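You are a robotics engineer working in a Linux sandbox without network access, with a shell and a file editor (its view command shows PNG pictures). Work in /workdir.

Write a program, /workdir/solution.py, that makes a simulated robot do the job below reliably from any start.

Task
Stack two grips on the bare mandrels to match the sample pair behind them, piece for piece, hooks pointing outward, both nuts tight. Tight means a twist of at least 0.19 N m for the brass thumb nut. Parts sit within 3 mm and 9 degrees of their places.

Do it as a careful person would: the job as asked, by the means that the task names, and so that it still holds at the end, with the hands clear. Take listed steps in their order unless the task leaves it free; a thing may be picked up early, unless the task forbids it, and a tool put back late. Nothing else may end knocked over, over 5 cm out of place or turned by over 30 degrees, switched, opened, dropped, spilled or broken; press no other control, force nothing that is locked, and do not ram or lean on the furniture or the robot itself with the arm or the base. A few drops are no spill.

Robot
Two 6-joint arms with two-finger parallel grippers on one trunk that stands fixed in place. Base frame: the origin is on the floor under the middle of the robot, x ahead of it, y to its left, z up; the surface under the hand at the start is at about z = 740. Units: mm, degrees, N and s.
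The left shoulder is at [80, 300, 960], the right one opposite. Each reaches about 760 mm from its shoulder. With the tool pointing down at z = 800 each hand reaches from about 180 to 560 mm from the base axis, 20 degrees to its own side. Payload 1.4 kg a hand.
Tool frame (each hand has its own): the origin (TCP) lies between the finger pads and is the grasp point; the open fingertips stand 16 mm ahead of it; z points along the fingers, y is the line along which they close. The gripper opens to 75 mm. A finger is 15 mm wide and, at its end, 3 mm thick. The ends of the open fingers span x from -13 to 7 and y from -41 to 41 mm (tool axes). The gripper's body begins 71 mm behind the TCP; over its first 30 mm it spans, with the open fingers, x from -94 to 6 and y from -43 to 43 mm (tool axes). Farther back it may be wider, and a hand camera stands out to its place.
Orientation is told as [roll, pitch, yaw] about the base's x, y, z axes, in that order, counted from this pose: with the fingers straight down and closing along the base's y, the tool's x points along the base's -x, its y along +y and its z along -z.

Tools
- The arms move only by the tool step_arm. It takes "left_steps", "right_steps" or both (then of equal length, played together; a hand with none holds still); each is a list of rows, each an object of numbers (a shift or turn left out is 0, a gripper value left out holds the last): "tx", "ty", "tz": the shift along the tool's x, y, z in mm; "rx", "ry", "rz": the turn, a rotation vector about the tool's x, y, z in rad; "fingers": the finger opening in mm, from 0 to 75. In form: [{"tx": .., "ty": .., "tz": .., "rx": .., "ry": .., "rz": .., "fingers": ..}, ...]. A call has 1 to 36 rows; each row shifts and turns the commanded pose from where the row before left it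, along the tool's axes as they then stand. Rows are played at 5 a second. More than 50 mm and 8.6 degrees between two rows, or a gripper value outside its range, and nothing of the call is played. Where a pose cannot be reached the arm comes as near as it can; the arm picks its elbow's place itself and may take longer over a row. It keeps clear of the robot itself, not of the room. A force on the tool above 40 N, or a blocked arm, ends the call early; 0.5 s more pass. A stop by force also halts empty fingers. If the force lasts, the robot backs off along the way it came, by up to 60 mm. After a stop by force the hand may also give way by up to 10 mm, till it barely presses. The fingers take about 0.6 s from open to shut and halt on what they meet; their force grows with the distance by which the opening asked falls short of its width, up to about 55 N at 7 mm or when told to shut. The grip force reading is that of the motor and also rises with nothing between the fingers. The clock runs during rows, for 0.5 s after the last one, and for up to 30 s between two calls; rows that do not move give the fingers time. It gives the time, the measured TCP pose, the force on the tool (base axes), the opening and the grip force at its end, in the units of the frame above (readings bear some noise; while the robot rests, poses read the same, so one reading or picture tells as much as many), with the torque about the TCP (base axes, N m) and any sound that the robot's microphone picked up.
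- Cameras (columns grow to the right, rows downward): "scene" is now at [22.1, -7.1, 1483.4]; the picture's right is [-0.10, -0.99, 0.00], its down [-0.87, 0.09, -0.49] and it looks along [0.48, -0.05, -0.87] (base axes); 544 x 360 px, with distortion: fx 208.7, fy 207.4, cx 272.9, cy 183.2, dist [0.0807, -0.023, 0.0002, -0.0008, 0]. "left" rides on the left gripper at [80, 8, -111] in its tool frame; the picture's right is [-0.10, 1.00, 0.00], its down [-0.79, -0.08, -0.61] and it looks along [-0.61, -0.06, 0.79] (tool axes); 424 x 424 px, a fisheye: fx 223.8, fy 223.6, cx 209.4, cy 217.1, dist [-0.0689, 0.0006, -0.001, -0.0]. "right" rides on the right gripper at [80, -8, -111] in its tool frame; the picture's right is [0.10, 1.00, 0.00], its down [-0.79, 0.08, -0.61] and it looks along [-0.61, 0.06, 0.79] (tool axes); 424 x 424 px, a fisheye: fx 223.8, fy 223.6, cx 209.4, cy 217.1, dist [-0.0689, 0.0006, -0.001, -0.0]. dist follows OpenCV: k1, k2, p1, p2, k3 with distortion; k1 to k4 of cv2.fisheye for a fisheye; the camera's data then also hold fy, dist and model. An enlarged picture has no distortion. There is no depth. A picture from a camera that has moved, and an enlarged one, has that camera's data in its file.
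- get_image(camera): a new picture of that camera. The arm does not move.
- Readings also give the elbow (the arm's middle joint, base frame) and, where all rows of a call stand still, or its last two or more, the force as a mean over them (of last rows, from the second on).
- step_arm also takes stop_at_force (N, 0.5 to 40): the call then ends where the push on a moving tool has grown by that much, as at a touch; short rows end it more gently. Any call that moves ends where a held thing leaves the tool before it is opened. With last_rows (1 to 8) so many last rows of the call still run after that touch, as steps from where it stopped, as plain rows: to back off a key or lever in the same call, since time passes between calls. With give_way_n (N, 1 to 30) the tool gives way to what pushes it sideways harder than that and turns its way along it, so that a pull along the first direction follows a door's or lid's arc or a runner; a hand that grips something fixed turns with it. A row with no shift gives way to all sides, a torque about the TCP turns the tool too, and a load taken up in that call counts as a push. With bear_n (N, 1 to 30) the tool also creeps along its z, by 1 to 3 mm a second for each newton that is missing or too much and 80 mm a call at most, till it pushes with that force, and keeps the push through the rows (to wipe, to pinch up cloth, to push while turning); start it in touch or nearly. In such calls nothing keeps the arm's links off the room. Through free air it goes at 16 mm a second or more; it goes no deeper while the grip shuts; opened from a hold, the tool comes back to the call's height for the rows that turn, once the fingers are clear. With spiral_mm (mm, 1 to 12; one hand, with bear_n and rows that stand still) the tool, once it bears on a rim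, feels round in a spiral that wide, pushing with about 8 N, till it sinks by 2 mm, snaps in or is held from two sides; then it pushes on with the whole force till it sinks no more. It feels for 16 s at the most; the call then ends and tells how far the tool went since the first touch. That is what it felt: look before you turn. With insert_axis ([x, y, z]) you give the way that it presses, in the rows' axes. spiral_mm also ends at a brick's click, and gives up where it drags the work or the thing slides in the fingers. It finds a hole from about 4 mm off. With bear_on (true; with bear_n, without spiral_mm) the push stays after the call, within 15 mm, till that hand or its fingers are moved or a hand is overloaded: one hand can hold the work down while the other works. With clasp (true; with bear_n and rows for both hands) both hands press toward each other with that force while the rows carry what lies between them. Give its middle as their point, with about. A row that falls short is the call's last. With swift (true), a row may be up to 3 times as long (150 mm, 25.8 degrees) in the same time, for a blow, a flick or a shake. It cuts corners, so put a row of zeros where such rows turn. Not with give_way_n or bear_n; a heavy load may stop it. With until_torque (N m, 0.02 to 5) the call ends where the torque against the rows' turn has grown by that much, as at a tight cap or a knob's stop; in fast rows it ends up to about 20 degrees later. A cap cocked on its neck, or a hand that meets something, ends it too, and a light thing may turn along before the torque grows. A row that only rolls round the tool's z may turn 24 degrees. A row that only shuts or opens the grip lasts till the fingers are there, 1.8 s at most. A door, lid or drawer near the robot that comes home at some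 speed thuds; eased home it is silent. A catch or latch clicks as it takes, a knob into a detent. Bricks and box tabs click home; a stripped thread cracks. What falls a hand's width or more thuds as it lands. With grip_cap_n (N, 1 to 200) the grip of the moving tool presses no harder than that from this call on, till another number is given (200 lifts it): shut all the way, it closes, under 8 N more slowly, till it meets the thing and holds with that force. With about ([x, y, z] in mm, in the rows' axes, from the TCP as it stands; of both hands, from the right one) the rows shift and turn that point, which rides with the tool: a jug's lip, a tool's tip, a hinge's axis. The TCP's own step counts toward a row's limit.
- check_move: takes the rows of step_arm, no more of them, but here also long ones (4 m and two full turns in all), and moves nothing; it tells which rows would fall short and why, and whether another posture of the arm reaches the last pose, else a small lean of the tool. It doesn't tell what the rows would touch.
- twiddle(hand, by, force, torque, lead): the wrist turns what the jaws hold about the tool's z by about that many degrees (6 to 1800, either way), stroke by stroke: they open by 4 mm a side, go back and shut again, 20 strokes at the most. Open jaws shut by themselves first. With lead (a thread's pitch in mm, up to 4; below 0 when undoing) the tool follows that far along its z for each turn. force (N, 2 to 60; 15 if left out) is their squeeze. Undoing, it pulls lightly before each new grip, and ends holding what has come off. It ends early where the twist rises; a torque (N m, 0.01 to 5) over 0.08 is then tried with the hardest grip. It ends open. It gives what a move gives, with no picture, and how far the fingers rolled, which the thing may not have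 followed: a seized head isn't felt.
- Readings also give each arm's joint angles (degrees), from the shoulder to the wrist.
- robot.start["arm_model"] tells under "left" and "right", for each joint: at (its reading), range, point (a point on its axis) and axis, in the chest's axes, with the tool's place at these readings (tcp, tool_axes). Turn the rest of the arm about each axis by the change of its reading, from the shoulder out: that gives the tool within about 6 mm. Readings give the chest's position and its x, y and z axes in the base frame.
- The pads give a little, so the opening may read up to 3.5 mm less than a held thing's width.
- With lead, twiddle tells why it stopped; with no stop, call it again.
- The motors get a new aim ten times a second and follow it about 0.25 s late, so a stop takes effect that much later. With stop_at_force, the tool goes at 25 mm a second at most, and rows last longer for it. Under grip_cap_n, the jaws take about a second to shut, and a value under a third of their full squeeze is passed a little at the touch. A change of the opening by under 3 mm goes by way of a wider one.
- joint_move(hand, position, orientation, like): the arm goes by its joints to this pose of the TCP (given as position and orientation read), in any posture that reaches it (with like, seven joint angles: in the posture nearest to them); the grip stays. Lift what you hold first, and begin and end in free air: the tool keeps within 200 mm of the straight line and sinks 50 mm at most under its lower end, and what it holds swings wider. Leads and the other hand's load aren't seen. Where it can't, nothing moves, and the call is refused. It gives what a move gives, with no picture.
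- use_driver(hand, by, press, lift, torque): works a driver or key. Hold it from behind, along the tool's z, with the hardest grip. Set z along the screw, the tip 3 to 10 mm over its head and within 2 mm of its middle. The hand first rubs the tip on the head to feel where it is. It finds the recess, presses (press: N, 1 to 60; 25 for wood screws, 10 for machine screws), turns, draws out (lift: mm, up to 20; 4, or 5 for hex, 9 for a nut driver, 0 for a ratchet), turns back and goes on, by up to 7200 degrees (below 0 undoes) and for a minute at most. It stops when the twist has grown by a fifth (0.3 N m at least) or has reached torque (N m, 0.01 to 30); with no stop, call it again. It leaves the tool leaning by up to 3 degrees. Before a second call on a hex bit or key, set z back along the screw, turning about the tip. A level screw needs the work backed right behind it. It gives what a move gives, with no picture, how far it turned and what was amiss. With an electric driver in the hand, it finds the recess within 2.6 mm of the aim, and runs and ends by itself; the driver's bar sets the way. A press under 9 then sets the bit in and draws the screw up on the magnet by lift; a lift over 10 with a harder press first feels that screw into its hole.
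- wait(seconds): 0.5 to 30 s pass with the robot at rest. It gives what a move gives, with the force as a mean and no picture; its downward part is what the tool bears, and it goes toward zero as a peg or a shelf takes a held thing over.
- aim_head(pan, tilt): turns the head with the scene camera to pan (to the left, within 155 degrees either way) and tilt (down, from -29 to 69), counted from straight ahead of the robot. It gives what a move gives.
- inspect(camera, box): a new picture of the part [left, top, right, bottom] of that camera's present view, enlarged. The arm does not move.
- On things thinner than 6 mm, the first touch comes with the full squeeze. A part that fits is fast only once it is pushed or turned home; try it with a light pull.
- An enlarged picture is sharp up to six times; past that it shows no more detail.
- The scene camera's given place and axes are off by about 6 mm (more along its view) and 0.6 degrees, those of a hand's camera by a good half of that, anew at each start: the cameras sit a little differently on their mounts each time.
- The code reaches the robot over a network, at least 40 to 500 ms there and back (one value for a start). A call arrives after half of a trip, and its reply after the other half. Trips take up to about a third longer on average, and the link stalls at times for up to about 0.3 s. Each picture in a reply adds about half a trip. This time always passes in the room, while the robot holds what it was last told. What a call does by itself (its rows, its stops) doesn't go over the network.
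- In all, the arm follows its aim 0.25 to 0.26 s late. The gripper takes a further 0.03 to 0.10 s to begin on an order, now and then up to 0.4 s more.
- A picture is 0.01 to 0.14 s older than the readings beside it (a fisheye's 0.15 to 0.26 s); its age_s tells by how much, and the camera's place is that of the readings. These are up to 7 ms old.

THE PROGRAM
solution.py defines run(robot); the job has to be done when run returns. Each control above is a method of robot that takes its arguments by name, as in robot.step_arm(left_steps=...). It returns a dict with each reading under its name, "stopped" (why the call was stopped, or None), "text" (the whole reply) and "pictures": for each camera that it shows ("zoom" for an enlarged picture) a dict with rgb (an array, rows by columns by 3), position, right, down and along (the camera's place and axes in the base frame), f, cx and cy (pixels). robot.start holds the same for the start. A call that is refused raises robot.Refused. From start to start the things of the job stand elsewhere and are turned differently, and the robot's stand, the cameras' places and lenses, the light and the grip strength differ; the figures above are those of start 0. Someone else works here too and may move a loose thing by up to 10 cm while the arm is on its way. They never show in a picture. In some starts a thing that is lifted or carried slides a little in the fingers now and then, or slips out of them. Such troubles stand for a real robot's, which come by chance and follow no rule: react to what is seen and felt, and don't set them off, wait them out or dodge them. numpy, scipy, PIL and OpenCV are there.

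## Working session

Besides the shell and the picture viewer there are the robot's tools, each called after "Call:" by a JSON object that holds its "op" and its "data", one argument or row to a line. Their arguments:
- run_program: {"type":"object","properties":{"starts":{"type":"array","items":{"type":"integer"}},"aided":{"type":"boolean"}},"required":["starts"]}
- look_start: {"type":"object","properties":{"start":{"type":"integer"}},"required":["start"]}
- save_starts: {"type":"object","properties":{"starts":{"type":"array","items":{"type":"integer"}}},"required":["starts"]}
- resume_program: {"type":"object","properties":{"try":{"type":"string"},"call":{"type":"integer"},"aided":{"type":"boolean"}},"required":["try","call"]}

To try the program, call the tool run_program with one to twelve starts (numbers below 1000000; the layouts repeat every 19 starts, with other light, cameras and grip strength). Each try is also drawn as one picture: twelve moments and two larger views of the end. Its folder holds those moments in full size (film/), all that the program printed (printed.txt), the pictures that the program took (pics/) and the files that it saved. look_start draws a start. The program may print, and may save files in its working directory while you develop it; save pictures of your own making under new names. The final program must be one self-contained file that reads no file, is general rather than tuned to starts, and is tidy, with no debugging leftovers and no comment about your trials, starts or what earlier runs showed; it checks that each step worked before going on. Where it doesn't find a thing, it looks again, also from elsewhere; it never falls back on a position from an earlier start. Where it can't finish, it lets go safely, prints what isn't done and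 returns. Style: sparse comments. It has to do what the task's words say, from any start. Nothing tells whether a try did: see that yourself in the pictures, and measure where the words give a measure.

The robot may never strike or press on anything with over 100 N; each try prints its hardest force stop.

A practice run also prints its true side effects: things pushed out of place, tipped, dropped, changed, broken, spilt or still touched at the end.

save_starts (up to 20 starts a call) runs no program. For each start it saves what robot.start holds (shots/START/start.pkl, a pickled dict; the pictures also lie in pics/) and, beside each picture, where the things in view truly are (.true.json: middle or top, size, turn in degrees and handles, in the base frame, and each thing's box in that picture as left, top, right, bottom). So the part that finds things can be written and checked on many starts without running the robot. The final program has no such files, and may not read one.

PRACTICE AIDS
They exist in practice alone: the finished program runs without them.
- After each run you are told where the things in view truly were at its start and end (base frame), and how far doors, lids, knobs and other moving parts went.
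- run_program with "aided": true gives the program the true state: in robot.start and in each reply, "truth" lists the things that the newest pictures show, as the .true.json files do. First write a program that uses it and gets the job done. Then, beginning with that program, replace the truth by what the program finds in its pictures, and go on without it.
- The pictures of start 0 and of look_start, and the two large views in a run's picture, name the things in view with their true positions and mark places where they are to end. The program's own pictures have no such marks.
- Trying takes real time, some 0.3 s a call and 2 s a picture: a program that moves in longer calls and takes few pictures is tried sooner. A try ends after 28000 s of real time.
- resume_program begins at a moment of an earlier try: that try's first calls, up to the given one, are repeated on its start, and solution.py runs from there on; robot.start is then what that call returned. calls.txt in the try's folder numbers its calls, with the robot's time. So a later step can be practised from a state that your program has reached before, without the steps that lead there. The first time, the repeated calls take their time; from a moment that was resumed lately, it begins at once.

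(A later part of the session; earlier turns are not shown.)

```bash
cd /workdir && cat src/j_hand.py src/k_job.py src/x_run.py
```

```text
class Hand:
    """An arm at work on the bench, and what it holds."""

    def __init__(self, robot, side, bench):
        self.arm, self.side, self.bench = Arm(robot, side), side, bench
        self.thing = self.H = None
        self.way_out, self.parked = [], False
        self.tips_found = {side: [] for side in SIDES}

    def balls(self):
        balls = hand_balls(self.side, round(max(self.arm.width, self.arm.opening)))
        return np.vstack([balls, load_balls(self.thing, self.H)]) if self.thing else balls

    def sure(self, stop):
        if stop:
            raise Trouble(f"the {self.side} arm stopped: {stop}")

    def leave(self):
        """Back out of a tight place the way that was noted on going in."""
        path = [self.arm.T]
        for T, step in zip(self.way_out[::-1], (7, 14)):
            if T[2, 3] > path[0][2, 3] - 5:
                path += between(path[-1], T, step)
        self.sure(self.arm.follow(path[1:]))
        self.way_out = []

    def travel(self, T):
        arm = self.arm
        self.leave()
        if arm.lag > 12 or not arm.aim_known:
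            arm.jump(arm.T)
        poses = route(self.bench.room(), self.side, arm.T, T, self.balls(), self.thing is not None)
        if poses is None:
            raise Trouble(f"no free way for the {self.side} arm")
        self.parked = False
        self.sure(arm.follow(paced(poses, arm.T, 34 if self.thing else 45)))
        self.sure("it fell short" if arm.lag > 16 else None)

    def park(self):
        if not self.parked:
            self.travel(park_pose(self.side))
            self.parked = True

    def go_near(self, T):
        """Go to T, or as little nearer to or farther from the shoulder as is easy; tell whether that could be done."""
        for way in sorted(range(-100, 400, 20), key=abs):
            X = shifted(T, -way * outward(self.side, T[:3, 3]))
            if self.arm.margin(X) >= 15:
                self.travel(X)
                return True
        return False

    def get_bearings(self):
        """Look at the fixture from a few sides, to learn how the arm's readings err."""
        plate, seen = self.bench.plate[:3, 3], 0
        for aside, back, z, lean in ((0, 170, 985, 10), (-55, 110, 960, 20), (55, 110, 960, 20)):
            heading = azimuth(self.side, plate) + aside
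            if self.go_near(pose(tool_axes(heading, lean), plate * [1, 1, 0] + rot("z", heading) @ [-back, 0, z])):
                seen += self.bench.sight_fixture(self.arm)
        return seen > 0

    def holds(self):
        return self.thing is not None and self.arm.width > 6

    def sight_held(self):
        """See how the held thing sits in the fingers; give back the picture, or None if that is not plain."""
        arm, body = self.arm, self.thing.body
        if not self.holds():
            raise Trouble(f"the {self.thing.name} is not between the fingers")
        T = arm.T @ self.H
        view = arm.zoom(apply(T, body.points.mean(0) * [1, 1, 0.3]), 48 if self.thing.shape == "pommel" else 42)
        spin = 0.1 if self.thing.kind == NUT else 4
        fit = refine([view], body, T, (2, 2, 2, 1.5, 1.5, spin))
        for reach, turn in ((10, 24), (28, 60)):
            turns = [a * self.H[1, :3] for a in range(-turn, turn + 1, 12) if a]
            slid = locate(view, body, T, (reach / 2,) * 3 + (turn / 2, turn / 2, 3 * spin), reach, turns)
            if slid.merit > 1.25 * fit.merit + 1:
                fit = slid
            if fit.score > 0.36:
                break
        if fit.score < 0.26 or abs(arm.width + 1.5 - span(self.thing, inv(arm.T) @ fit.T)) > 6:
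            return None
        self.H = inv(arm.T) @ fit.T
        return view

    def find(self, thing, reach):
        if not self.bench.sight_thing(self.arm, thing, reach):
            self.bench.things.remove(thing)
            self.bench.let_downs.append(thing)
            raise Trouble(f"the {thing.name} is not where it was")

    def still_suits(self, grasp, reach):
        """Look at a grasp's thing; tell whether it lies much as it did when the grasp was chosen."""
        before, upright = grasp.pose(), grasp.thing.upright
        self.find(grasp.thing, reach)
        return grasp.thing.upright == upright and alike(before, grasp.pose(), 24, 25)

    def pick(self, grasp):
        """Lift a thing; give back False if it lies so that the grasp has to be chosen anew."""
        arm, bench, thing = self.arm, self.bench, grasp.thing
        grasp.weigh(bench.room(thing))
        arm.opening, planned = grasp.opening, grasp.pose()
        arm.failures.append(planned)
        self.travel(shifted(planned, grasp.way[1]))
        if not self.still_suits(grasp, 20) or grasp.weigh(bench.room(thing)) == NO_WAY:
            return False
        near, far = grasp.way
        self.sure(None if alike(planned, grasp.pose(), 4, 10) else arm.correct(shifted(grasp.pose(), far)))
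        self.way_out = [shifted(grasp.pose(), far)]
        self.sure(arm.correct(shifted(grasp.pose(), near), 12))
        if not self.still_suits(grasp, 6):
            return False
        G = grasp.pose()
        self.sure(arm.settle(shifted(G, near), (2, 2, 4), 2, grasp.H))
        self.way_out = [shifted(G, far), shifted(G, 1.6 * near)]
        self.sure(arm.correct(G, 4) or arm.settle(G, (1.8, 1.8, 1.5), 3, grasp.H))
        if arm.T[2, 3] - G[2, 3] > 4:
            raise Trouble(f"something is under the fingers at the {thing.name}")
        self.sure(arm.set_fingers(0, grip_cap_n=GRIP))
        self.thing, self.H = thing, inv(arm.T) @ thing.T
        self.H[1, 3] += span(thing, self.H) / 2 - apply(self.H, thing.body.points)[:, 1].max()
        bench.things.remove(thing)
        if not self.holds():
            bench.let_downs.append(thing)
        self.leave()
        if self.sight_held():
            arm.failures.pop()
        return True

    def let_go(self):
        thing, self.thing = self.thing, None
        self.arm.set_fingers(min(self.arm.width + 18, OPEN), 2)
        return thing

    def put(self, takers=()):
        """Set the held thing down on a free spot, if possible where one of the `takers` gets it."""
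        arm, bench, thing = self.arm, self.bench, self.thing
        for _ in range(3):
            _, spot = put_down(bench.room(finished=True), bench.plate, arm, thing, self.H, takers)
            if spot is None:
                raise Trouble(f"no room to put the {thing.name} down")
            before, (near, far) = self.H, spot.way
            self.travel(shifted(spot.T @ inv(footing(self.side, thing, self.H)[1]), far))
            seen = self.sight_held()
            if alike(before, self.H, 9, 9):
                break
        doubt, foot, rest = footing(self.side, thing, self.H)
        G = spot.T @ inv(foot)
        self.way_out = [shifted(G, far), shifted(G, near)]
        self.sure(arm.correct(shifted(G, near), 12))
        arm.correct(shifted(G, -3 * UP), 3)
        if not self.holds():
            raise Trouble(f"the {thing.name} is not between the fingers")
        place = arm.T @ foot
        thing.lay(at(*place[:2, 3], TABLE_Z, yaw_of(place)) @ rest, bench.fixed())
        thing.sure = seen is not None and doubt < 2
        bench.things.append(self.let_go())
        self.leave()

    def drag(self, thing, first, last, back):
        """Draw a thing along the bench with the shut fingers' tips on its top."""
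        arm, before = self.arm, thing.T
        arm.opening = 0.0
        self.travel(shifted(first, back))
        self.find(thing, 20)
        first, last = (shifted(T, (thing.T - before)[:3, 3]) for T in (first, last))
        self.way_out = [shifted(first, back)]
        self.sure(arm.correct(shifted(first, 8 * UP)) or arm.settle(shifted(first, 8 * UP), (2, 2, 4), 2))
        self.sure(arm.play(between(arm.aim, shifted(arm.aim, -18 * UP), 3)))
        self.way_out = [shifted(last, back), shifted(last, 16 * UP)]
        self.sure(arm.play(between(arm.aim, shifted(arm.aim, (last - first)[:3, 3]), 5)))
        thing.T, thing.sure = shifted(thing.T, (last - first)[:3, 3]), False
        self.leave()

    def off_tip(self, stack):
        """Where the held thing's underside is, from the mandrel's tip."""
        return (inv(stack.foot) @ self.arm.T @ self.H)[:3, 3] - TIP_Z * UP

    def over(self, stack, yaw, height, aside=(0, 0)):
        return stack.foot @ at(*aside, TIP_Z + height, yaw) @ inv(self.H)

    def sight_over(self, stack, yaw):
        """Look at the held thing and the fixture; tell whether the thing still sits well."""
        before, view = self.H, self.sight_held()
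        if view and not self.bench.sight_fixture(self.arm, view, [(self.thing.body, self.arm.T @ self.H)]):
            raise Trouble("the fixture is not seen from the hand")
        slid = np.abs(offset(before, self.H))
        return view is not None and slid.max() < 9 and self.arm.margin(self.over(stack, yaw, 4)) > 1

    def catch_tip(self, stack, yaw):
        """Get the held thing's hole onto the mandrel's tip, trying anew beside each miss."""
        arm, nut = self.arm, self.thing.kind == NUT
        guess = TipGuess(self.tips_found[stack.side], (1.2, 1.2) if nut else (3.5, 1.4))
        for _ in range(10):
            aside = guess.best()
            self.sure(arm.correct(self.over(stack, yaw, 10, aside)))
            if not self.sight_over(stack, yaw):
                break
            T = self.over(stack, yaw, 4, aside)
            self.sure(arm.correct(T, 3) or arm.settle(T, (0.6 if nut else 1.5, 0.6, 3), 5, self.H))
            self.sure(arm.correct(self.over(stack, yaw, -12, aside), 3))
            if self.off_tip(stack)[2] < -5.5:
                return True
            guess.missed(self.off_tip(stack)[:2])
        return False

    def sink(self, stack, depth, enough, wiggles=(), step=4.0):
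        """Aim the threaded thing at a depth, wiggling it where it is held up; tell whether it got deep enough."""
        arm = self.arm
        down = shifted(arm.aim, (arm.read[2, 3] - arm.aim[2, 3] - self.off_tip(stack)[2] - depth) * UP)
        self.sure(arm.play(between(arm.aim, down, step)))
        for x, yaw in wiggles:
            if self.off_tip(stack)[2] < -enough:
                break
            axis = pose(stack.foot[:3, :3], (arm.T @ self.H)[:3, 3])
            self.sure(arm.play(between(arm.aim, axis @ at(x, 0, 0, yaw) @ inv(axis) @ down, 1.5, 2)))
        return self.off_tip(stack)[2] < -enough

    def lower_onto(self, stack, yaw, depth):
        if not (self.sight_over(stack, yaw) and self.catch_tip(stack, yaw)):
            return False
        if self.thing.kind == NUT:
            return self.sink(stack, 22, 6)
        enough = min(depth - 4, 31)
        if not self.sink(stack, enough + 11, enough, [(0, 4), (0, -4), (5, 7), (-5, -7), (-9, 0), (9, 0)]):
            return False
        if enough == 31:
            self.tips_found[stack.side].append(self.off_tip(stack)[:2])
        return depth < 45 or self.sink(stack, depth + 2, enough, step=7.0)

    def thread(self, stack):
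        """Thread the held thing onto the stack; tell whether that could be done from this grasp."""
        arm, bench = self.arm, self.bench
        cost, yaw, depth = threading(bench.room(None, stack), arm, stack, self.thing, self.H)
        if cost == NO_WAY:
            return False
        stack.nut_gap = 6.0
        hover = self.over(stack, yaw, HOVER)
        self.travel(hover)
        self.way_out = [hover, hover]
        try:
            if not self.lower_onto(stack, yaw, depth):
                return False
        except Trouble:
            arm.play([arm.aim] * 2)
            if self.holds():
                raise
        thing = self.let_go()
        self.leave()
        body, T = stack.piece(stack.count)
        if bench.next_piece_gain(arm.zoom(apply(T, body.points.mean(0)), 45), stack) < 0:
            raise Trouble(f"the {thing.name} is not on its mandrel")
        stack.count += 1
        return True

    def turn_nut(self, stack, lean, first, last, step, **options):
        path = [nut_grip(stack, h, lean) for h in np.linspace(first, last, math.ceil(abs(last - first) / step) + 1)]
        return self.arm.follow(path[1:], **options)

    def take_nut(self, stack, lean, heading, grip):
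        arm = self.arm
        G = nut_grip(stack, heading, lean)
        self.sure(arm.settle(G, (1.5, 1.5, 2), 4, inv(G) @ stack.piece(-1)[1]) or arm.set_fingers(0, grip_cap_n=grip))
        if abs(arm.width - 23.5) > 3:
            raise Trouble("the nut is not between the fingers")

    def turn_back(self, stack, lean, first):
        heading = heading_of(self.arm.T)
        stack.nut_gap = max(stack.nut_gap - (first - heading) / 360, 0)
        self.sure(self.arm.set_fingers(42.0) or self.turn_nut(stack, lean, heading, first, 8))

    def stroke(self, stack, lean, first, last):
        """Turn the nut on from the first heading to the last; tell whether it seems to resist."""
        self.take_nut(stack, lean, first, 40)
        stop = self.turn_nut(stack, lean, first, last, 7, until_torque=0.35)
        resists = "torque" in (stop or "") or self.arm.torque[2] > 0.28
        self.turn_back(stack, lean, first)
        return resists

    def twist(self, stack, lean, first, last):
        """Turn the nut with the hardest grip; give back the mean twist that this takes."""
        self.take_nut(stack, lean, first, 200)
        headings, twists = np.linspace(first, max(last, first - 60), 11), []
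        for a, b in zip(headings, headings[1:]):
            self.turn_nut(stack, lean, a, b, 7)
            twists.append(self.arm.torque[2])
        self.turn_back(stack, lean, first)
        return np.mean(twists[3:])

    def screw(self, stack, lean, first, last):
        """Run the nut down stroke by stroke, till it has twice in a row withstood the hardest grip."""
        arm, middle, proofs = self.arm, (first + last) / 2, 0
        arm.opening = 42.0
        self.travel(off_nut(stack, middle, lean))
        self.bench.sight_fixture(arm)
        self.way_out = [off_nut(stack, middle, lean)]
        self.sure(arm.correct(nut_grip(stack, middle, lean)) or self.turn_nut(stack, lean, middle, first, 8))
        for _ in range(int(4000 / (first - last))):
            if proofs or self.stroke(stack, lean, first, last):
                proofs = proofs + 1 if self.twist(stack, lean, first, last) > TIGHT else 0
            if proofs == 2:
                stack.tight = True
                break
        self.sure(self.turn_nut(stack, lean, first, middle, 8))
        self.leave()
        if not stack.tight:
            raise Trouble(f"the {stack.side} nut does not get tight")


class Job:
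    def __init__(self, robot):
        self.bench = Bench(robot)
        self.hands = {side: Hand(robot, side, self.bench) for side in SIDES}
        self.arms = [hand.arm for hand in self.hands.values()]

    def use(self, arm=None):
        """Park the hands, but for that of the given arm."""
        for hand in self.hands.values():
            if hand.arm is not arm:
                hand.park()
        return self.hands[arm.side] if arm else None

    def prepare(self):
        for hand in self.hands.values():
            hand.arm.find_fingers()
            hand.arm.jump(park_pose(hand.side))
            hand.parked = True
        if not any(self.bench.find_plates(*head) for head in ((0, 58), (20, 52), (-20, 52), (0, 45))):
            raise Trouble("the fixture and the sample were not found")
        views = self.bench.survey(False)
        for arm in self.arms:
            self.use(arm).get_bearings()
        self.bench.look_for_missing(itertools.chain(views, self.look_outs(self.bench.plate[:3, 3])))

    def look_outs(self, around):
        """Views of the bench from the hands, the first of them near a given point."""
        points = [apply(self.bench.plate, [x, y, 0]) for x in (-140, 30, 170) for y in range(-400, 401, 160)]
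        for p in sorted(points, key=lambda p: np.linalg.norm(p - around)):
            side = "left" if p[1] > 0 else "right"
            hand = self.use(self.hands[side].arm)
            hand.arm.opening = OPEN
            if hand.go_near(pose(tool_axes(azimuth(side, p), 10), p - 50 * outward(side, p) + 220 * UP)):
                yield hand.arm.zoom(p, 170)

    def takers(self, thing):
        """The grasps that bring a thing, once it stands, straight to the stack that needs its kind soonest."""
        stacks = [s for s in self.bench.stacks if thing.kind in s.wanted]
        stack = min(stacks, key=lambda s: s.wanted.index(thing.kind), default=None)
        return direct_grasps(self.bench.room(thing, stack), self.arms, stack, thing) if stack else []

    def restaging(self, thing, takers):
        """The cheapest grasp for moving a thing to a better spot, and its cost."""
        bench, ways = self.bench, [(NO_WAY, None)]
        room, later = bench.room(thing), bench.room(thing, finished=True)
        for arm in self.arms:
            for cost, grasp in cheapest(any_grasps([arm], thing), lambda g: g.weigh(room)):
                ways.append((cost + 4 + put_down(later, bench.plate, arm, thing, grasp.H, takers)[0], grasp))
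        return min(ways, key=lambda w: w[0])

    def restage(self, thing):
        takers = self.takers(thing)
        cost, grasp = self.restaging(thing, takers)
        if cost < NO_WAY and self.use(grasp.arm).pick(grasp):
            self.use(grasp.arm).put(takers)
        return cost < NO_WAY

    def options(self, stack, thing):
        """The best way to start bringing a thing to a stack: its cost, the grasp, and who is to take over."""
        room = self.bench.room(thing)
        direct = direct_grasps(self.bench.room(thing, stack), self.arms, stack, thing)
        cost, grasp = (cheapest(direct if thing.upright else [], lambda g: g.weigh(room)) or [(NO_WAY, None)])[0]
        if cost > 5 + min((g.cost for g in direct), default=0):
            return min((cost, grasp, None), (*self.restaging(thing, direct), direct), key=lambda w: w[0])
        return cost, grasp, None

    def grasp_cost(self, thing, room, limit=NO_WAY):
        return (cheapest(any_grasps(self.arms, thing), lambda g: g.weigh(room), limit=limit) or [(NO_WAY,)])[0][0]

    def clear_early(self):
        """Move a thing that is on the fixture or that the growing stacks would put out of reach, if there is one."""
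        bench = self.bench
        now, later = Room(bench.fixed()), Room(bench.fixed(finished=True))
        for thing in bench.things:
            if lies_over(PLATE, [(PLATE, bench.plate)], thing.middle) and (self.restage(thing) or self.make_way(thing)):
                return True
            if thing.checked is not thing.T and np.linalg.norm((thing.T - bench.plate)[:2, 3]) < 260:
                cost = self.grasp_cost(thing, later, 16)
                if cost > 8 and cost > self.grasp_cost(thing, now, 16) + 5 and self.restage(thing):
                    return True
            thing.checked = thing.T
        return False

    def make_way(self, thing):
        """Move what hinders grasping a thing, or else draw the thing away; tell whether that was done."""
        bench = self.bench
        for other in sorted(bench.things, key=lambda t: np.linalg.norm(t.middle - thing.middle))[1:5]:
            room = Room(bench.fixed() + [(t.body, t.T) for t in bench.things if t not in (thing, other)])
            if self.grasp_cost(thing, room, 25) < NO_WAY and self.restage(other):
                return True
        way = drag_way(bench.room(thing), self.arms, thing)
        if way:
            self.use(way[0]).drag(thing, *way[1:])
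        return way is not None

    def step(self):
        bench = self.bench
        for stack in bench.stacks:
            if not stack.wanted and not stack.tight:
                stroke = nut_stroke(bench.room(None, stack), self.arms, stack)
                if stroke is None:
                    raise Trouble(f"the {stack.side} nut cannot be turned")
                return self.use(stroke[0]).screw(stack, *stroke[1:])
        if self.clear_early():
            return None
        pairs = [(stack, thing) for stack in bench.stacks for thing in bench.things if stack.wanted[:1] == [thing.kind]]
        if not pairs:
            raise Trouble("the next piece is not to be seen")
        cost, grasp, takers, stack = min(((*self.options(*pair), pair[0]) for pair in pairs), key=lambda c: c[0])
        if cost == NO_WAY:
            if not any(self.make_way(thing) for _, thing in pairs):
                bench.let_downs += [thing for _, thing in pairs if not thing.sure]
                raise Trouble("there is no way to get the next piece")
            return None
        hand = self.use(grasp.arm)
        if hand.pick(grasp) and (takers or not hand.thread(stack)):
            hand.put(takers or self.takers(hand.thing))
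        return None

    def withdraw(self):
        """Empty the hands and take them out of the way."""
        for hand in self.hands.values():
            if not hand.parked:
                hand.arm.play([hand.arm.aim] * 2)
                if hand.holds():
                    hand.put(self.takers(hand.thing))
                else:
                    hand.let_go()
        self.use()

    def recover(self):
        around = next((hand.arm.T for hand in self.hands.values() if not hand.parked), self.bench.plate)[:3, 3]
        self.withdraw()
        self.bench.look_for_missing(itertools.chain(self.bench.survey(True), self.look_outs(around)))

    def attempt(self, action):
        """Tell whether an action went through without trouble."""
        try:
            action()
        except (Trouble, self.bench.robot.Refused) as trouble:
            print(f"Trouble: {trouble}.")
            return False
        return True

    def work(self):
        troubles, fine = 0, True
        for _ in range(200):
            if troubles == 30 or all(stack.tight for stack in self.bench.stacks):
                break
            fine = self.attempt(self.step if fine else self.recover)
            troubles += not fine

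    def report(self):
        for stack in self.bench.stacks:
            if stack.wanted:
                print(f"Not done: the {stack.side} grip lacks {', '.join(map(' '.join, stack.wanted))}.")
            elif not stack.tight:
                print(f"Not done: the {stack.side} nut is not tight.")
            elif not self.bench.looks_right(stack):
                print(f"The {stack.side} grip is stacked and tight, but could not be seen to match the sample.")


def run(robot):
    job = Job(robot)
    if not any(job.attempt(job.prepare) for _ in range(2)):
        print("Not done: nothing is stacked.")
        return
    job.work()
    if not any(job.attempt(job.withdraw) for _ in range(4)):
        print("Not done: the hands are not clear.")
    job.report()
```

```bash
cd /workdir && cat src/e_things.py src/e_scene.py
```

```text
# ------------------------------------------------------------- the loose parts

# Mean and spread of a top face's brightness, redness and yellowness against the bench top, as logarithms.
TINTS = {
    "brass": ((-0.40, 0.12, 0.70), (0.45, 0.08, 0.14)),
    "steel": ((-0.05, -0.15, -0.18), (0.28, 0.06, 0.06)),
    "black": ((-0.70, -0.06, -0.11), (0.20, 0.06, 0.06)),
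    "white": ((0.50, -0.15, -0.16), (0.12, 0.06, 0.06)),
    "red": ((-0.35, 0.87, -0.04), (0.20, 0.16, 0.08)),
    "dark": ((-0.40, 0.18, -0.05), (0.15, 0.05, 0.05)),
    "pale": ((0.31, -0.03, 0.09), (0.11, 0.06, 0.05)),
}
BARE = ((0.0, 0.0, 0.0), (0.08, 0.03, 0.03))
FLANKS = {
    "brass": ((-0.90, 0.26, 1.00), (0.35, 0.10, 0.25)),
    "steel": ((-0.65, 0.02, 0.03), (0.25, 0.05, 0.05)),
    "black": ((-0.90, -0.02, -0.02), (0.20, 0.06, 0.06)),
    "white": ((0.40, -0.08, -0.07), (0.20, 0.05, 0.05)),
    "red": ((-0.45, 0.80, 0.02), (0.20, 0.20, 0.10)),
    "dark": ((-0.60, 0.20, -0.02), (0.20, 0.05, 0.05)),
    "pale": ((0.10, 0.07, 0.16), (0.22, 0.05, 0.05)),
}
KINDS = [("brass", "ferrule"), ("steel", "ferrule"), ("brass", "ring"), ("black", "ring"), ("white", "ring"),
         ("red", "ring"), ("dark", "long block"), ("pale", "short block"), ("dark", "pommel"), ("pale", "pommel"),
         ("brass", "nut")]
NUT = ("brass", "nut")


class Thing:
    """A loose part; it is `sure` if there is no doubt about how it rests."""

    def __init__(self, kind, T, merit=0.0, score=0.0):
        self.kind, self.T, self.merit, self.score = kind, T, merit, score
        self.tint, self.shape = kind
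        self.body, self.name = SHAPES[self.shape], " ".join(kind)
        self.checked, self.sure = None, False

    @property
    def middle(self):
        return apply(self.T, self.body.points.mean(0))

    @property
    def upright(self):
        return tilt_of(self.T) < 1

    def near(self, other, distance):
        return np.linalg.norm((self.middle - other.middle)[:2]) < distance

    def lay(self, T, fixed):
        """Take a pose: right way up if the ends are alike, and level on its ground if it nearly is."""
        if self.shape != "pommel" and T[2, 2] < -0.5:
            T = T @ pose(rot("x", 180), self.body.height * UP)
        self.T = at(*T[:2, 3], ground_at(fixed, T[:3, 3]), yaw_of(T)) if tilt_of(T) < 9 else T
        return self


class Stack:
    """A mandrel, the kinds that belong on it from the foot up, and how many of them are on."""

    def __init__(self, plate, side, kinds, count=0):
        self.side, self.kinds, self.count = side, kinds, count
        self.foot = plate @ at(y=SIDES[side] * MANDREL_Y, yaw=90 * SIDES[side])
        self.nut_gap, self.tight = 0.0, False

    def seat(self, k):
        return sum(SHAPES[shape].height for _, shape in self.kinds[:k])

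    def piece(self, k):
        return SHAPES[self.kinds[k][1]], self.foot @ at(z=self.seat(k) + self.nut_gap * (self.kinds[k] == NUT))

    def pieces(self, finished=False):
        return [self.piece(k) for k in range(len(self.kinds) if finished else self.count)]

    @property
    def wanted(self):
        return self.kinds[self.count:]


def tint_of(colour, bench):
    d = np.log(colour + 5.0) - np.log(bench + 5.0)
    return np.stack([d.mean(-1), d[..., 0] - d[..., 1], d[..., 1] - d[..., 2]], -1)


def face_tint(view, shape, T):
    """The tint of a part's upper side against the bench round it."""
    body = SHAPES[shape]
    face = apply(T, disc(body.height, 7.5) if shape == "nut" else oval(body.height, -12, 12, 9.5))
    if tilt_of(T) > 30:
        points = apply(T, body.points)
        face = 0.4 * points.mean(0) + 0.6 * points[points[:, 2] > points[:, 2].mean()]
    face = view.colours(face)
    bench = view.colours(np.vstack([disc(TABLE_Z, r) for r in (36, 48, 60)]) + T[:3, 3] * [1, 1, 0])
    if not len(face) or not len(bench) or np.mean(misfit(tint_of(bench, np.median(bench, 0)), BARE) < 25) < 0.6:
        return np.full(3, 9.0)
    return tint_of(np.median(face, 0), np.median(bench, 0))


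def misfit(tint, model, shade=0.0):
    """How ill a tint suits a model; `shade` allows for the part's being darker by about that much."""
    dark = np.array([shade, 0, 0])
    return (((tint - model[0] + dark) / np.hypot(model[1], dark)) ** 2).sum(-1)


def lies_over(outline, fixed, p, margin=0.0):
    """Whether a point is over the given part of one of the plates."""
    middle, half = outline.points[:, :2].mean(0), np.ptp(outline.points[:, :2], axis=0) / 2 + margin
    return any(np.all(np.abs(apply(inv(T), p)[:2] - middle) < half) for body, T in fixed if body is PLATE)


def ground_at(fixed, p):
    return TABLE_Z + PLATE_H * lies_over(PLATE, fixed, p)


def odd_spots(view, fixed):
    """Pixels at which something stands out from the bench top, the plainest first."""
    small = cv2.resize(view.rgb, None, fx=0.25, fy=0.25, interpolation=cv2.INTER_AREA).astype(np.uint8)
    bench = cv2.resize(cv2.medianBlur(small, 35), view.rgb.shape[1::-1]).astype(np.float32)
    odd = np.minimum(np.linalg.norm(tint_of(view.smooth, bench) / np.float32([0.13, 0.04, 0.045]), axis=2), 4)
    for body, T in fixed:
        for piece in body.pieces:
            if apply(inv(view.C) @ T, piece)[:, 2].min() > 5:
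                hull = cv2.convexHull(view.pixels(apply(T, piece)).astype(np.int32))
                cv2.fillConvexPoly(odd, hull, 0)
                cv2.polylines(odd, [hull], True, 0, 5)
    scale = view.scale(view.on_plane([view.lens.cx, view.lens.cy], TABLE_Z))
    odd = cv2.GaussianBlur(odd, (0, 0), 5 * scale)
    peaks = (odd >= cv2.dilate(odd, np.ones((int(16 * scale),) * 2, np.uint8)) - 1e-3) & (odd > 1.5)
    peaks = cv2.connectedComponentsWithStats(peaks.astype(np.uint8))[3][1:]
    return sorted(peaks, key=lambda uv: -odd[round(uv[1]), round(uv[0])])


def fits_near(view, uv, shape, fixed, fallen):
    """Fits of a shape that stands, or else lies fallen, near a pixel."""
    body, p = SHAPES[shape], view.on_plane(uv, TABLE_Z + PLATE_H)
    grounds = {ground_at(fixed, p + d) for d in disc(0, 20, 6)}
    for down, ground in itertools.product(FALLEN[shape] if fallen else [STANDING], grounds):
        rest = resting(body, down)
        centre = apply(rest, body.points).mean(0)
        middle = view.on_plane(uv, ground + 1.2 * centre[2])
        turn = 360 if shape == "pommel" or fallen and down[2] else 1 if (shape, fallen) == ("nut", False) else 180
        poses = [at(*middle[:2], ground, yaw) @ at(*-centre[:2]) @ rest for yaw in range(0, turn, 15)]
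        reach = (26 if shape == "pommel" else 18) * view.scale(middle)
        for T in search(view, body, poses, reach, 2, 2 if fallen else 3, True):
            if ground_at(fixed, apply(T, body.points.mean(0))) == ground or fallen and ground == TABLE_Z:
                yield refine([view], body, T, (5, 5, 1.5, 6, 6, 10) if fallen else (5, 5, 0.1, 0.1, 0.1, 10),
                             (3, 2, 1.3, 1))


def identify(view, uv, fixed, kinds, fallen):
    """For each of the kinds, the part that best explains the edges and the tint near a pixel."""
    guesses = []
    for lying in (False, True)[:1 + fallen]:
        if lying and any(guess.score > 0.62 for guess in guesses):
            break
        for shape in dict.fromkeys(kind[1] for kind in kinds):
            for fit in fits_near(view, uv, shape, fixed, lying):
                tint = face_tint(view, shape, fit.T)
                label = tint[0] > -0.3 and lies_over(LABEL, fixed, apply(fit.T, SHAPES[shape].points.mean(0)), 7)
                if fit.score > 0.3 and misfit(tint, BARE) > 5 and not label:
                    merit, shade = fit.merit * (1 - 0.15 * lying), view.shade + 0.1 * lying
                    guesses += [Thing(kind, fit.T, merit - 1.5 * misfit(tint, TINTS[kind[0]], shade), fit.score)
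                                for kind in kinds if kind[1] == shape]
    best = {guess.kind: guess for guess in sorted(guesses, key=lambda t: t.merit)}
    return sorted((guess.lay(guess.T, fixed) for guess in best.values()), key=lambda t: -t.merit)


def find_things(view, fixed, kinds, fallen, on_plates=False):
    """The loose parts in an enlarged picture, each as a list of guesses; `fixed` are the other bodies."""
    view, found = view.behind(fixed), []
    for uv in odd_spots(view, [(body, T) for body, T in fixed if body is not PLATE or not on_plates])[:45]:
        p = view.on_plane(uv, ground_at(fixed, view.on_plane(uv, TABLE_Z + PLATE_H + 4)) + 8)
        near = min(math.hypot(p[0] - 60, p[1] - 300 * s) for s in (1, -1))
        clear = view.behind([(g[0].body, g[0].T) for g in found], 3).visible(apply(inv(view.C), [p]), 8)[0]
        if clear and near < 850 and p[0] > 190:
            guesses = identify(view, uv, fixed, kinds, fallen)
            if guesses and guesses[0].merit > 4:
                found.append(guesses)
    return found


def sort_out(sightings, wanted):
    """One thing for each place, with the kinds shared out so that they match the wanted ones."""
    places = []
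    for guesses in sorted(sightings, key=lambda g: -g[0].merit):
        if not any(guesses[0].near(g[0], 26) for g in places):
            places.append(guesses)
    things = [g[0] for g in places]
    worth = np.array([[max([t.merit - g[0].merit + 10 + 0.01 * t.merit for t in g if t.kind == kind] + [0])
                       for kind in wanted] for g in places]).reshape(len(places), len(wanted))
    for i, k in zip(*optimize.linear_sum_assignment(-worth)):
        if worth[i, k] > 0:
            things[i] = next(t for t in places[i] if t.kind == wanted[k])
    return things


def read_stack(view, foot):
    """The kinds in a finished grip from the foot up, and how badly they explain its colours."""
    bench = np.median(view.colours(np.vstack([disc(TABLE_Z, r) for r in (90, 100)]) + foot[:3, 3] * [1, 1, 0]), 0)
    flank = np.array([[[-14, y, z] for y in range(-7, 8, 2)] for z in np.arange(-3, TIP_Z) + 0.5])
    tints = tint_of(np.median(view.sample(view.pixels(apply(foot, flank))), 1), bench)
    sums = {name: np.r_[0, np.cumsum(np.minimum(misfit(tints, model), 16))] for name, model in FLANKS.items()}
    readings = []
    for first in range(7):
        ways = {0: (0.0, [])}
        for z in range(0, int(THREAD_Z), 4):
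            for kind in KINDS[:-1] if z in ways else []:
                top = z + int(SHAPES[kind[1]].height)
                if top <= TIP_Z - 12:
                    cost = ways[z][0] + 10 + sums[kind[0]][first + top] - sums[kind[0]][first + z]
                    ways[top] = min(ways.get(top, (np.inf,)), (cost, ways[z][1] + [kind]))
        readings += [(cost / top, kinds + [NUT]) for top, (cost, kinds) in ways.items() if top > THREAD_Z]
    return min(readings)[::-1]


# ------------------------------------------------------------------ the bench

TABLE_Z = 740.0
PLATE_H = 16.0
MANDREL_Y = 60.0
TIP_Z, THREAD_Z = 144.0, 124.0
LABEL_X = -35.0

# A plate's origin is midway between its mandrels on its top; x points away from the robot.
LABEL = Outline(oblong(0, 11, 55) + [LABEL_X, 0, 0])
PLATE = Solid([oblong(z, 42, 114.5) + [-8.5, 0, 0] for z in (-PLATE_H, 0)], gap=12.0)
BAR = Solid([oblong(0, 3, 6), oblong(THREAD_Z - 7, 3, 6), oblong(THREAD_Z, 2.4, 3)], rims=False, gap=3.0)
THREAD = Solid([disc(THREAD_Z, 3), disc(TIP_Z - 2, 3), disc(TIP_Z, 1.7)], rims=False, gap=1.0, floor=False)
BOLT = Solid([disc(z, 6.5, 6) for z in (0, 4)], gap=3.0)


def at(x=0.0, y=0.0, z=0.0, yaw=0.0):
    return pose(rot("z", yaw), (x, y, z))


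def fixture_members():
    members = [(LABEL, at()), (PLATE, at())]
    for s in (1, -1):
        members += [(BAR, at(y=s * MANDREL_Y)), (THREAD, at(y=s * MANDREL_Y)), (BOLT, at(y=s * 100, yaw=30))]
    return members


def plan_view(view, z, xs, ys):
    X = np.stack([*np.meshgrid(xs, ys, indexing="ij"), np.full((len(xs), len(ys)), z)], -1)
    uv = view.pixels(X)
    return view.sample(uv, view.rgb), view.lens.holds(uv)


def find_labels(view):
    """Rough poses of the two labelled plates, the nearer one first, from a whole scene picture."""
    res = 3.0
    xs, ys = np.arange(250, 950, res), np.arange(-700, 700, res)
    plan, seen = plan_view(view, TABLE_Z + PLATE_H, xs, ys)
    pale = np.log(plan[..., 1:].mean(2) + 10).astype(np.float32)
    u, v = np.meshgrid(np.arange(-12, 13) * res, np.arange(-26, 27) * res, indexing="ij")
    yaws, maps = np.arange(-30, 31, 5), []
    for yaw in yaws:
        a, b = (np.stack([u, v], -1) @ rot("z", yaw)[:2, :2]).transpose(2, 0, 1)

        def mean(mask):
            return cv2.filter2D(pale, -1, (mask / mask.sum()).astype(np.float32))

        inner = [mean((np.abs(a) < 9) & (np.abs(b - c) < 17)) for c in (-36, 0, 36)]
        outer = [mean((np.abs(a - c) < 4) & (np.abs(b) < w)) for c, w in ((-19, 50), (19, 30))]
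        outer += [mean((np.abs(a) < 9) & (np.abs(b - c) < 6)) for c in (-67, 67)]
        maps.append(np.mean(inner, 0) + np.min(inner, 0) - 2 * np.max(outer, 0))
    best = np.max(maps, 0) * cv2.erode(seen.astype(np.uint8), np.ones((25, 53), np.uint8))
    peaks = np.argwhere((best >= cv2.dilate(best, np.ones((25, 25), np.uint8))) & (best > 0.12))
    found = [(best[i, j], at(xs[i], ys[j], TABLE_Z + PLATE_H, yaws[np.argmax([m[i, j] for m in maps])])
              @ at(x=-LABEL_X)) for i, j in peaks]
    pairs = [(min(a[0], b[0]), a[1], b[1]) for a in found for b in found
             if 120 < (inv(a[1]) @ b[1])[0, 3] < 420 and abs((inv(a[1]) @ b[1])[1, 3]) < 150]
    return max(pairs, key=lambda p: p[0])[1:] if pairs else None


def fit_plate(view, members, roughs):
    """A plate's level pose from an enlarged picture."""
    body = Group(members)
    poses = search(view, body, [T @ at(yaw=a) for T in roughs for a in range(-20, 21, 2)], 60, 2, 6, True)
    fit = max((refine([view], body, T, (10, 10, 0.1, 0.1, 0.1, 3)) for T in poses), key=lambda f: f.score)
    return at(*fit.T[:2, 3], TABLE_Z + PLATE_H, yaw_of(fit.T)) if fit.score > 0.35 else None
```

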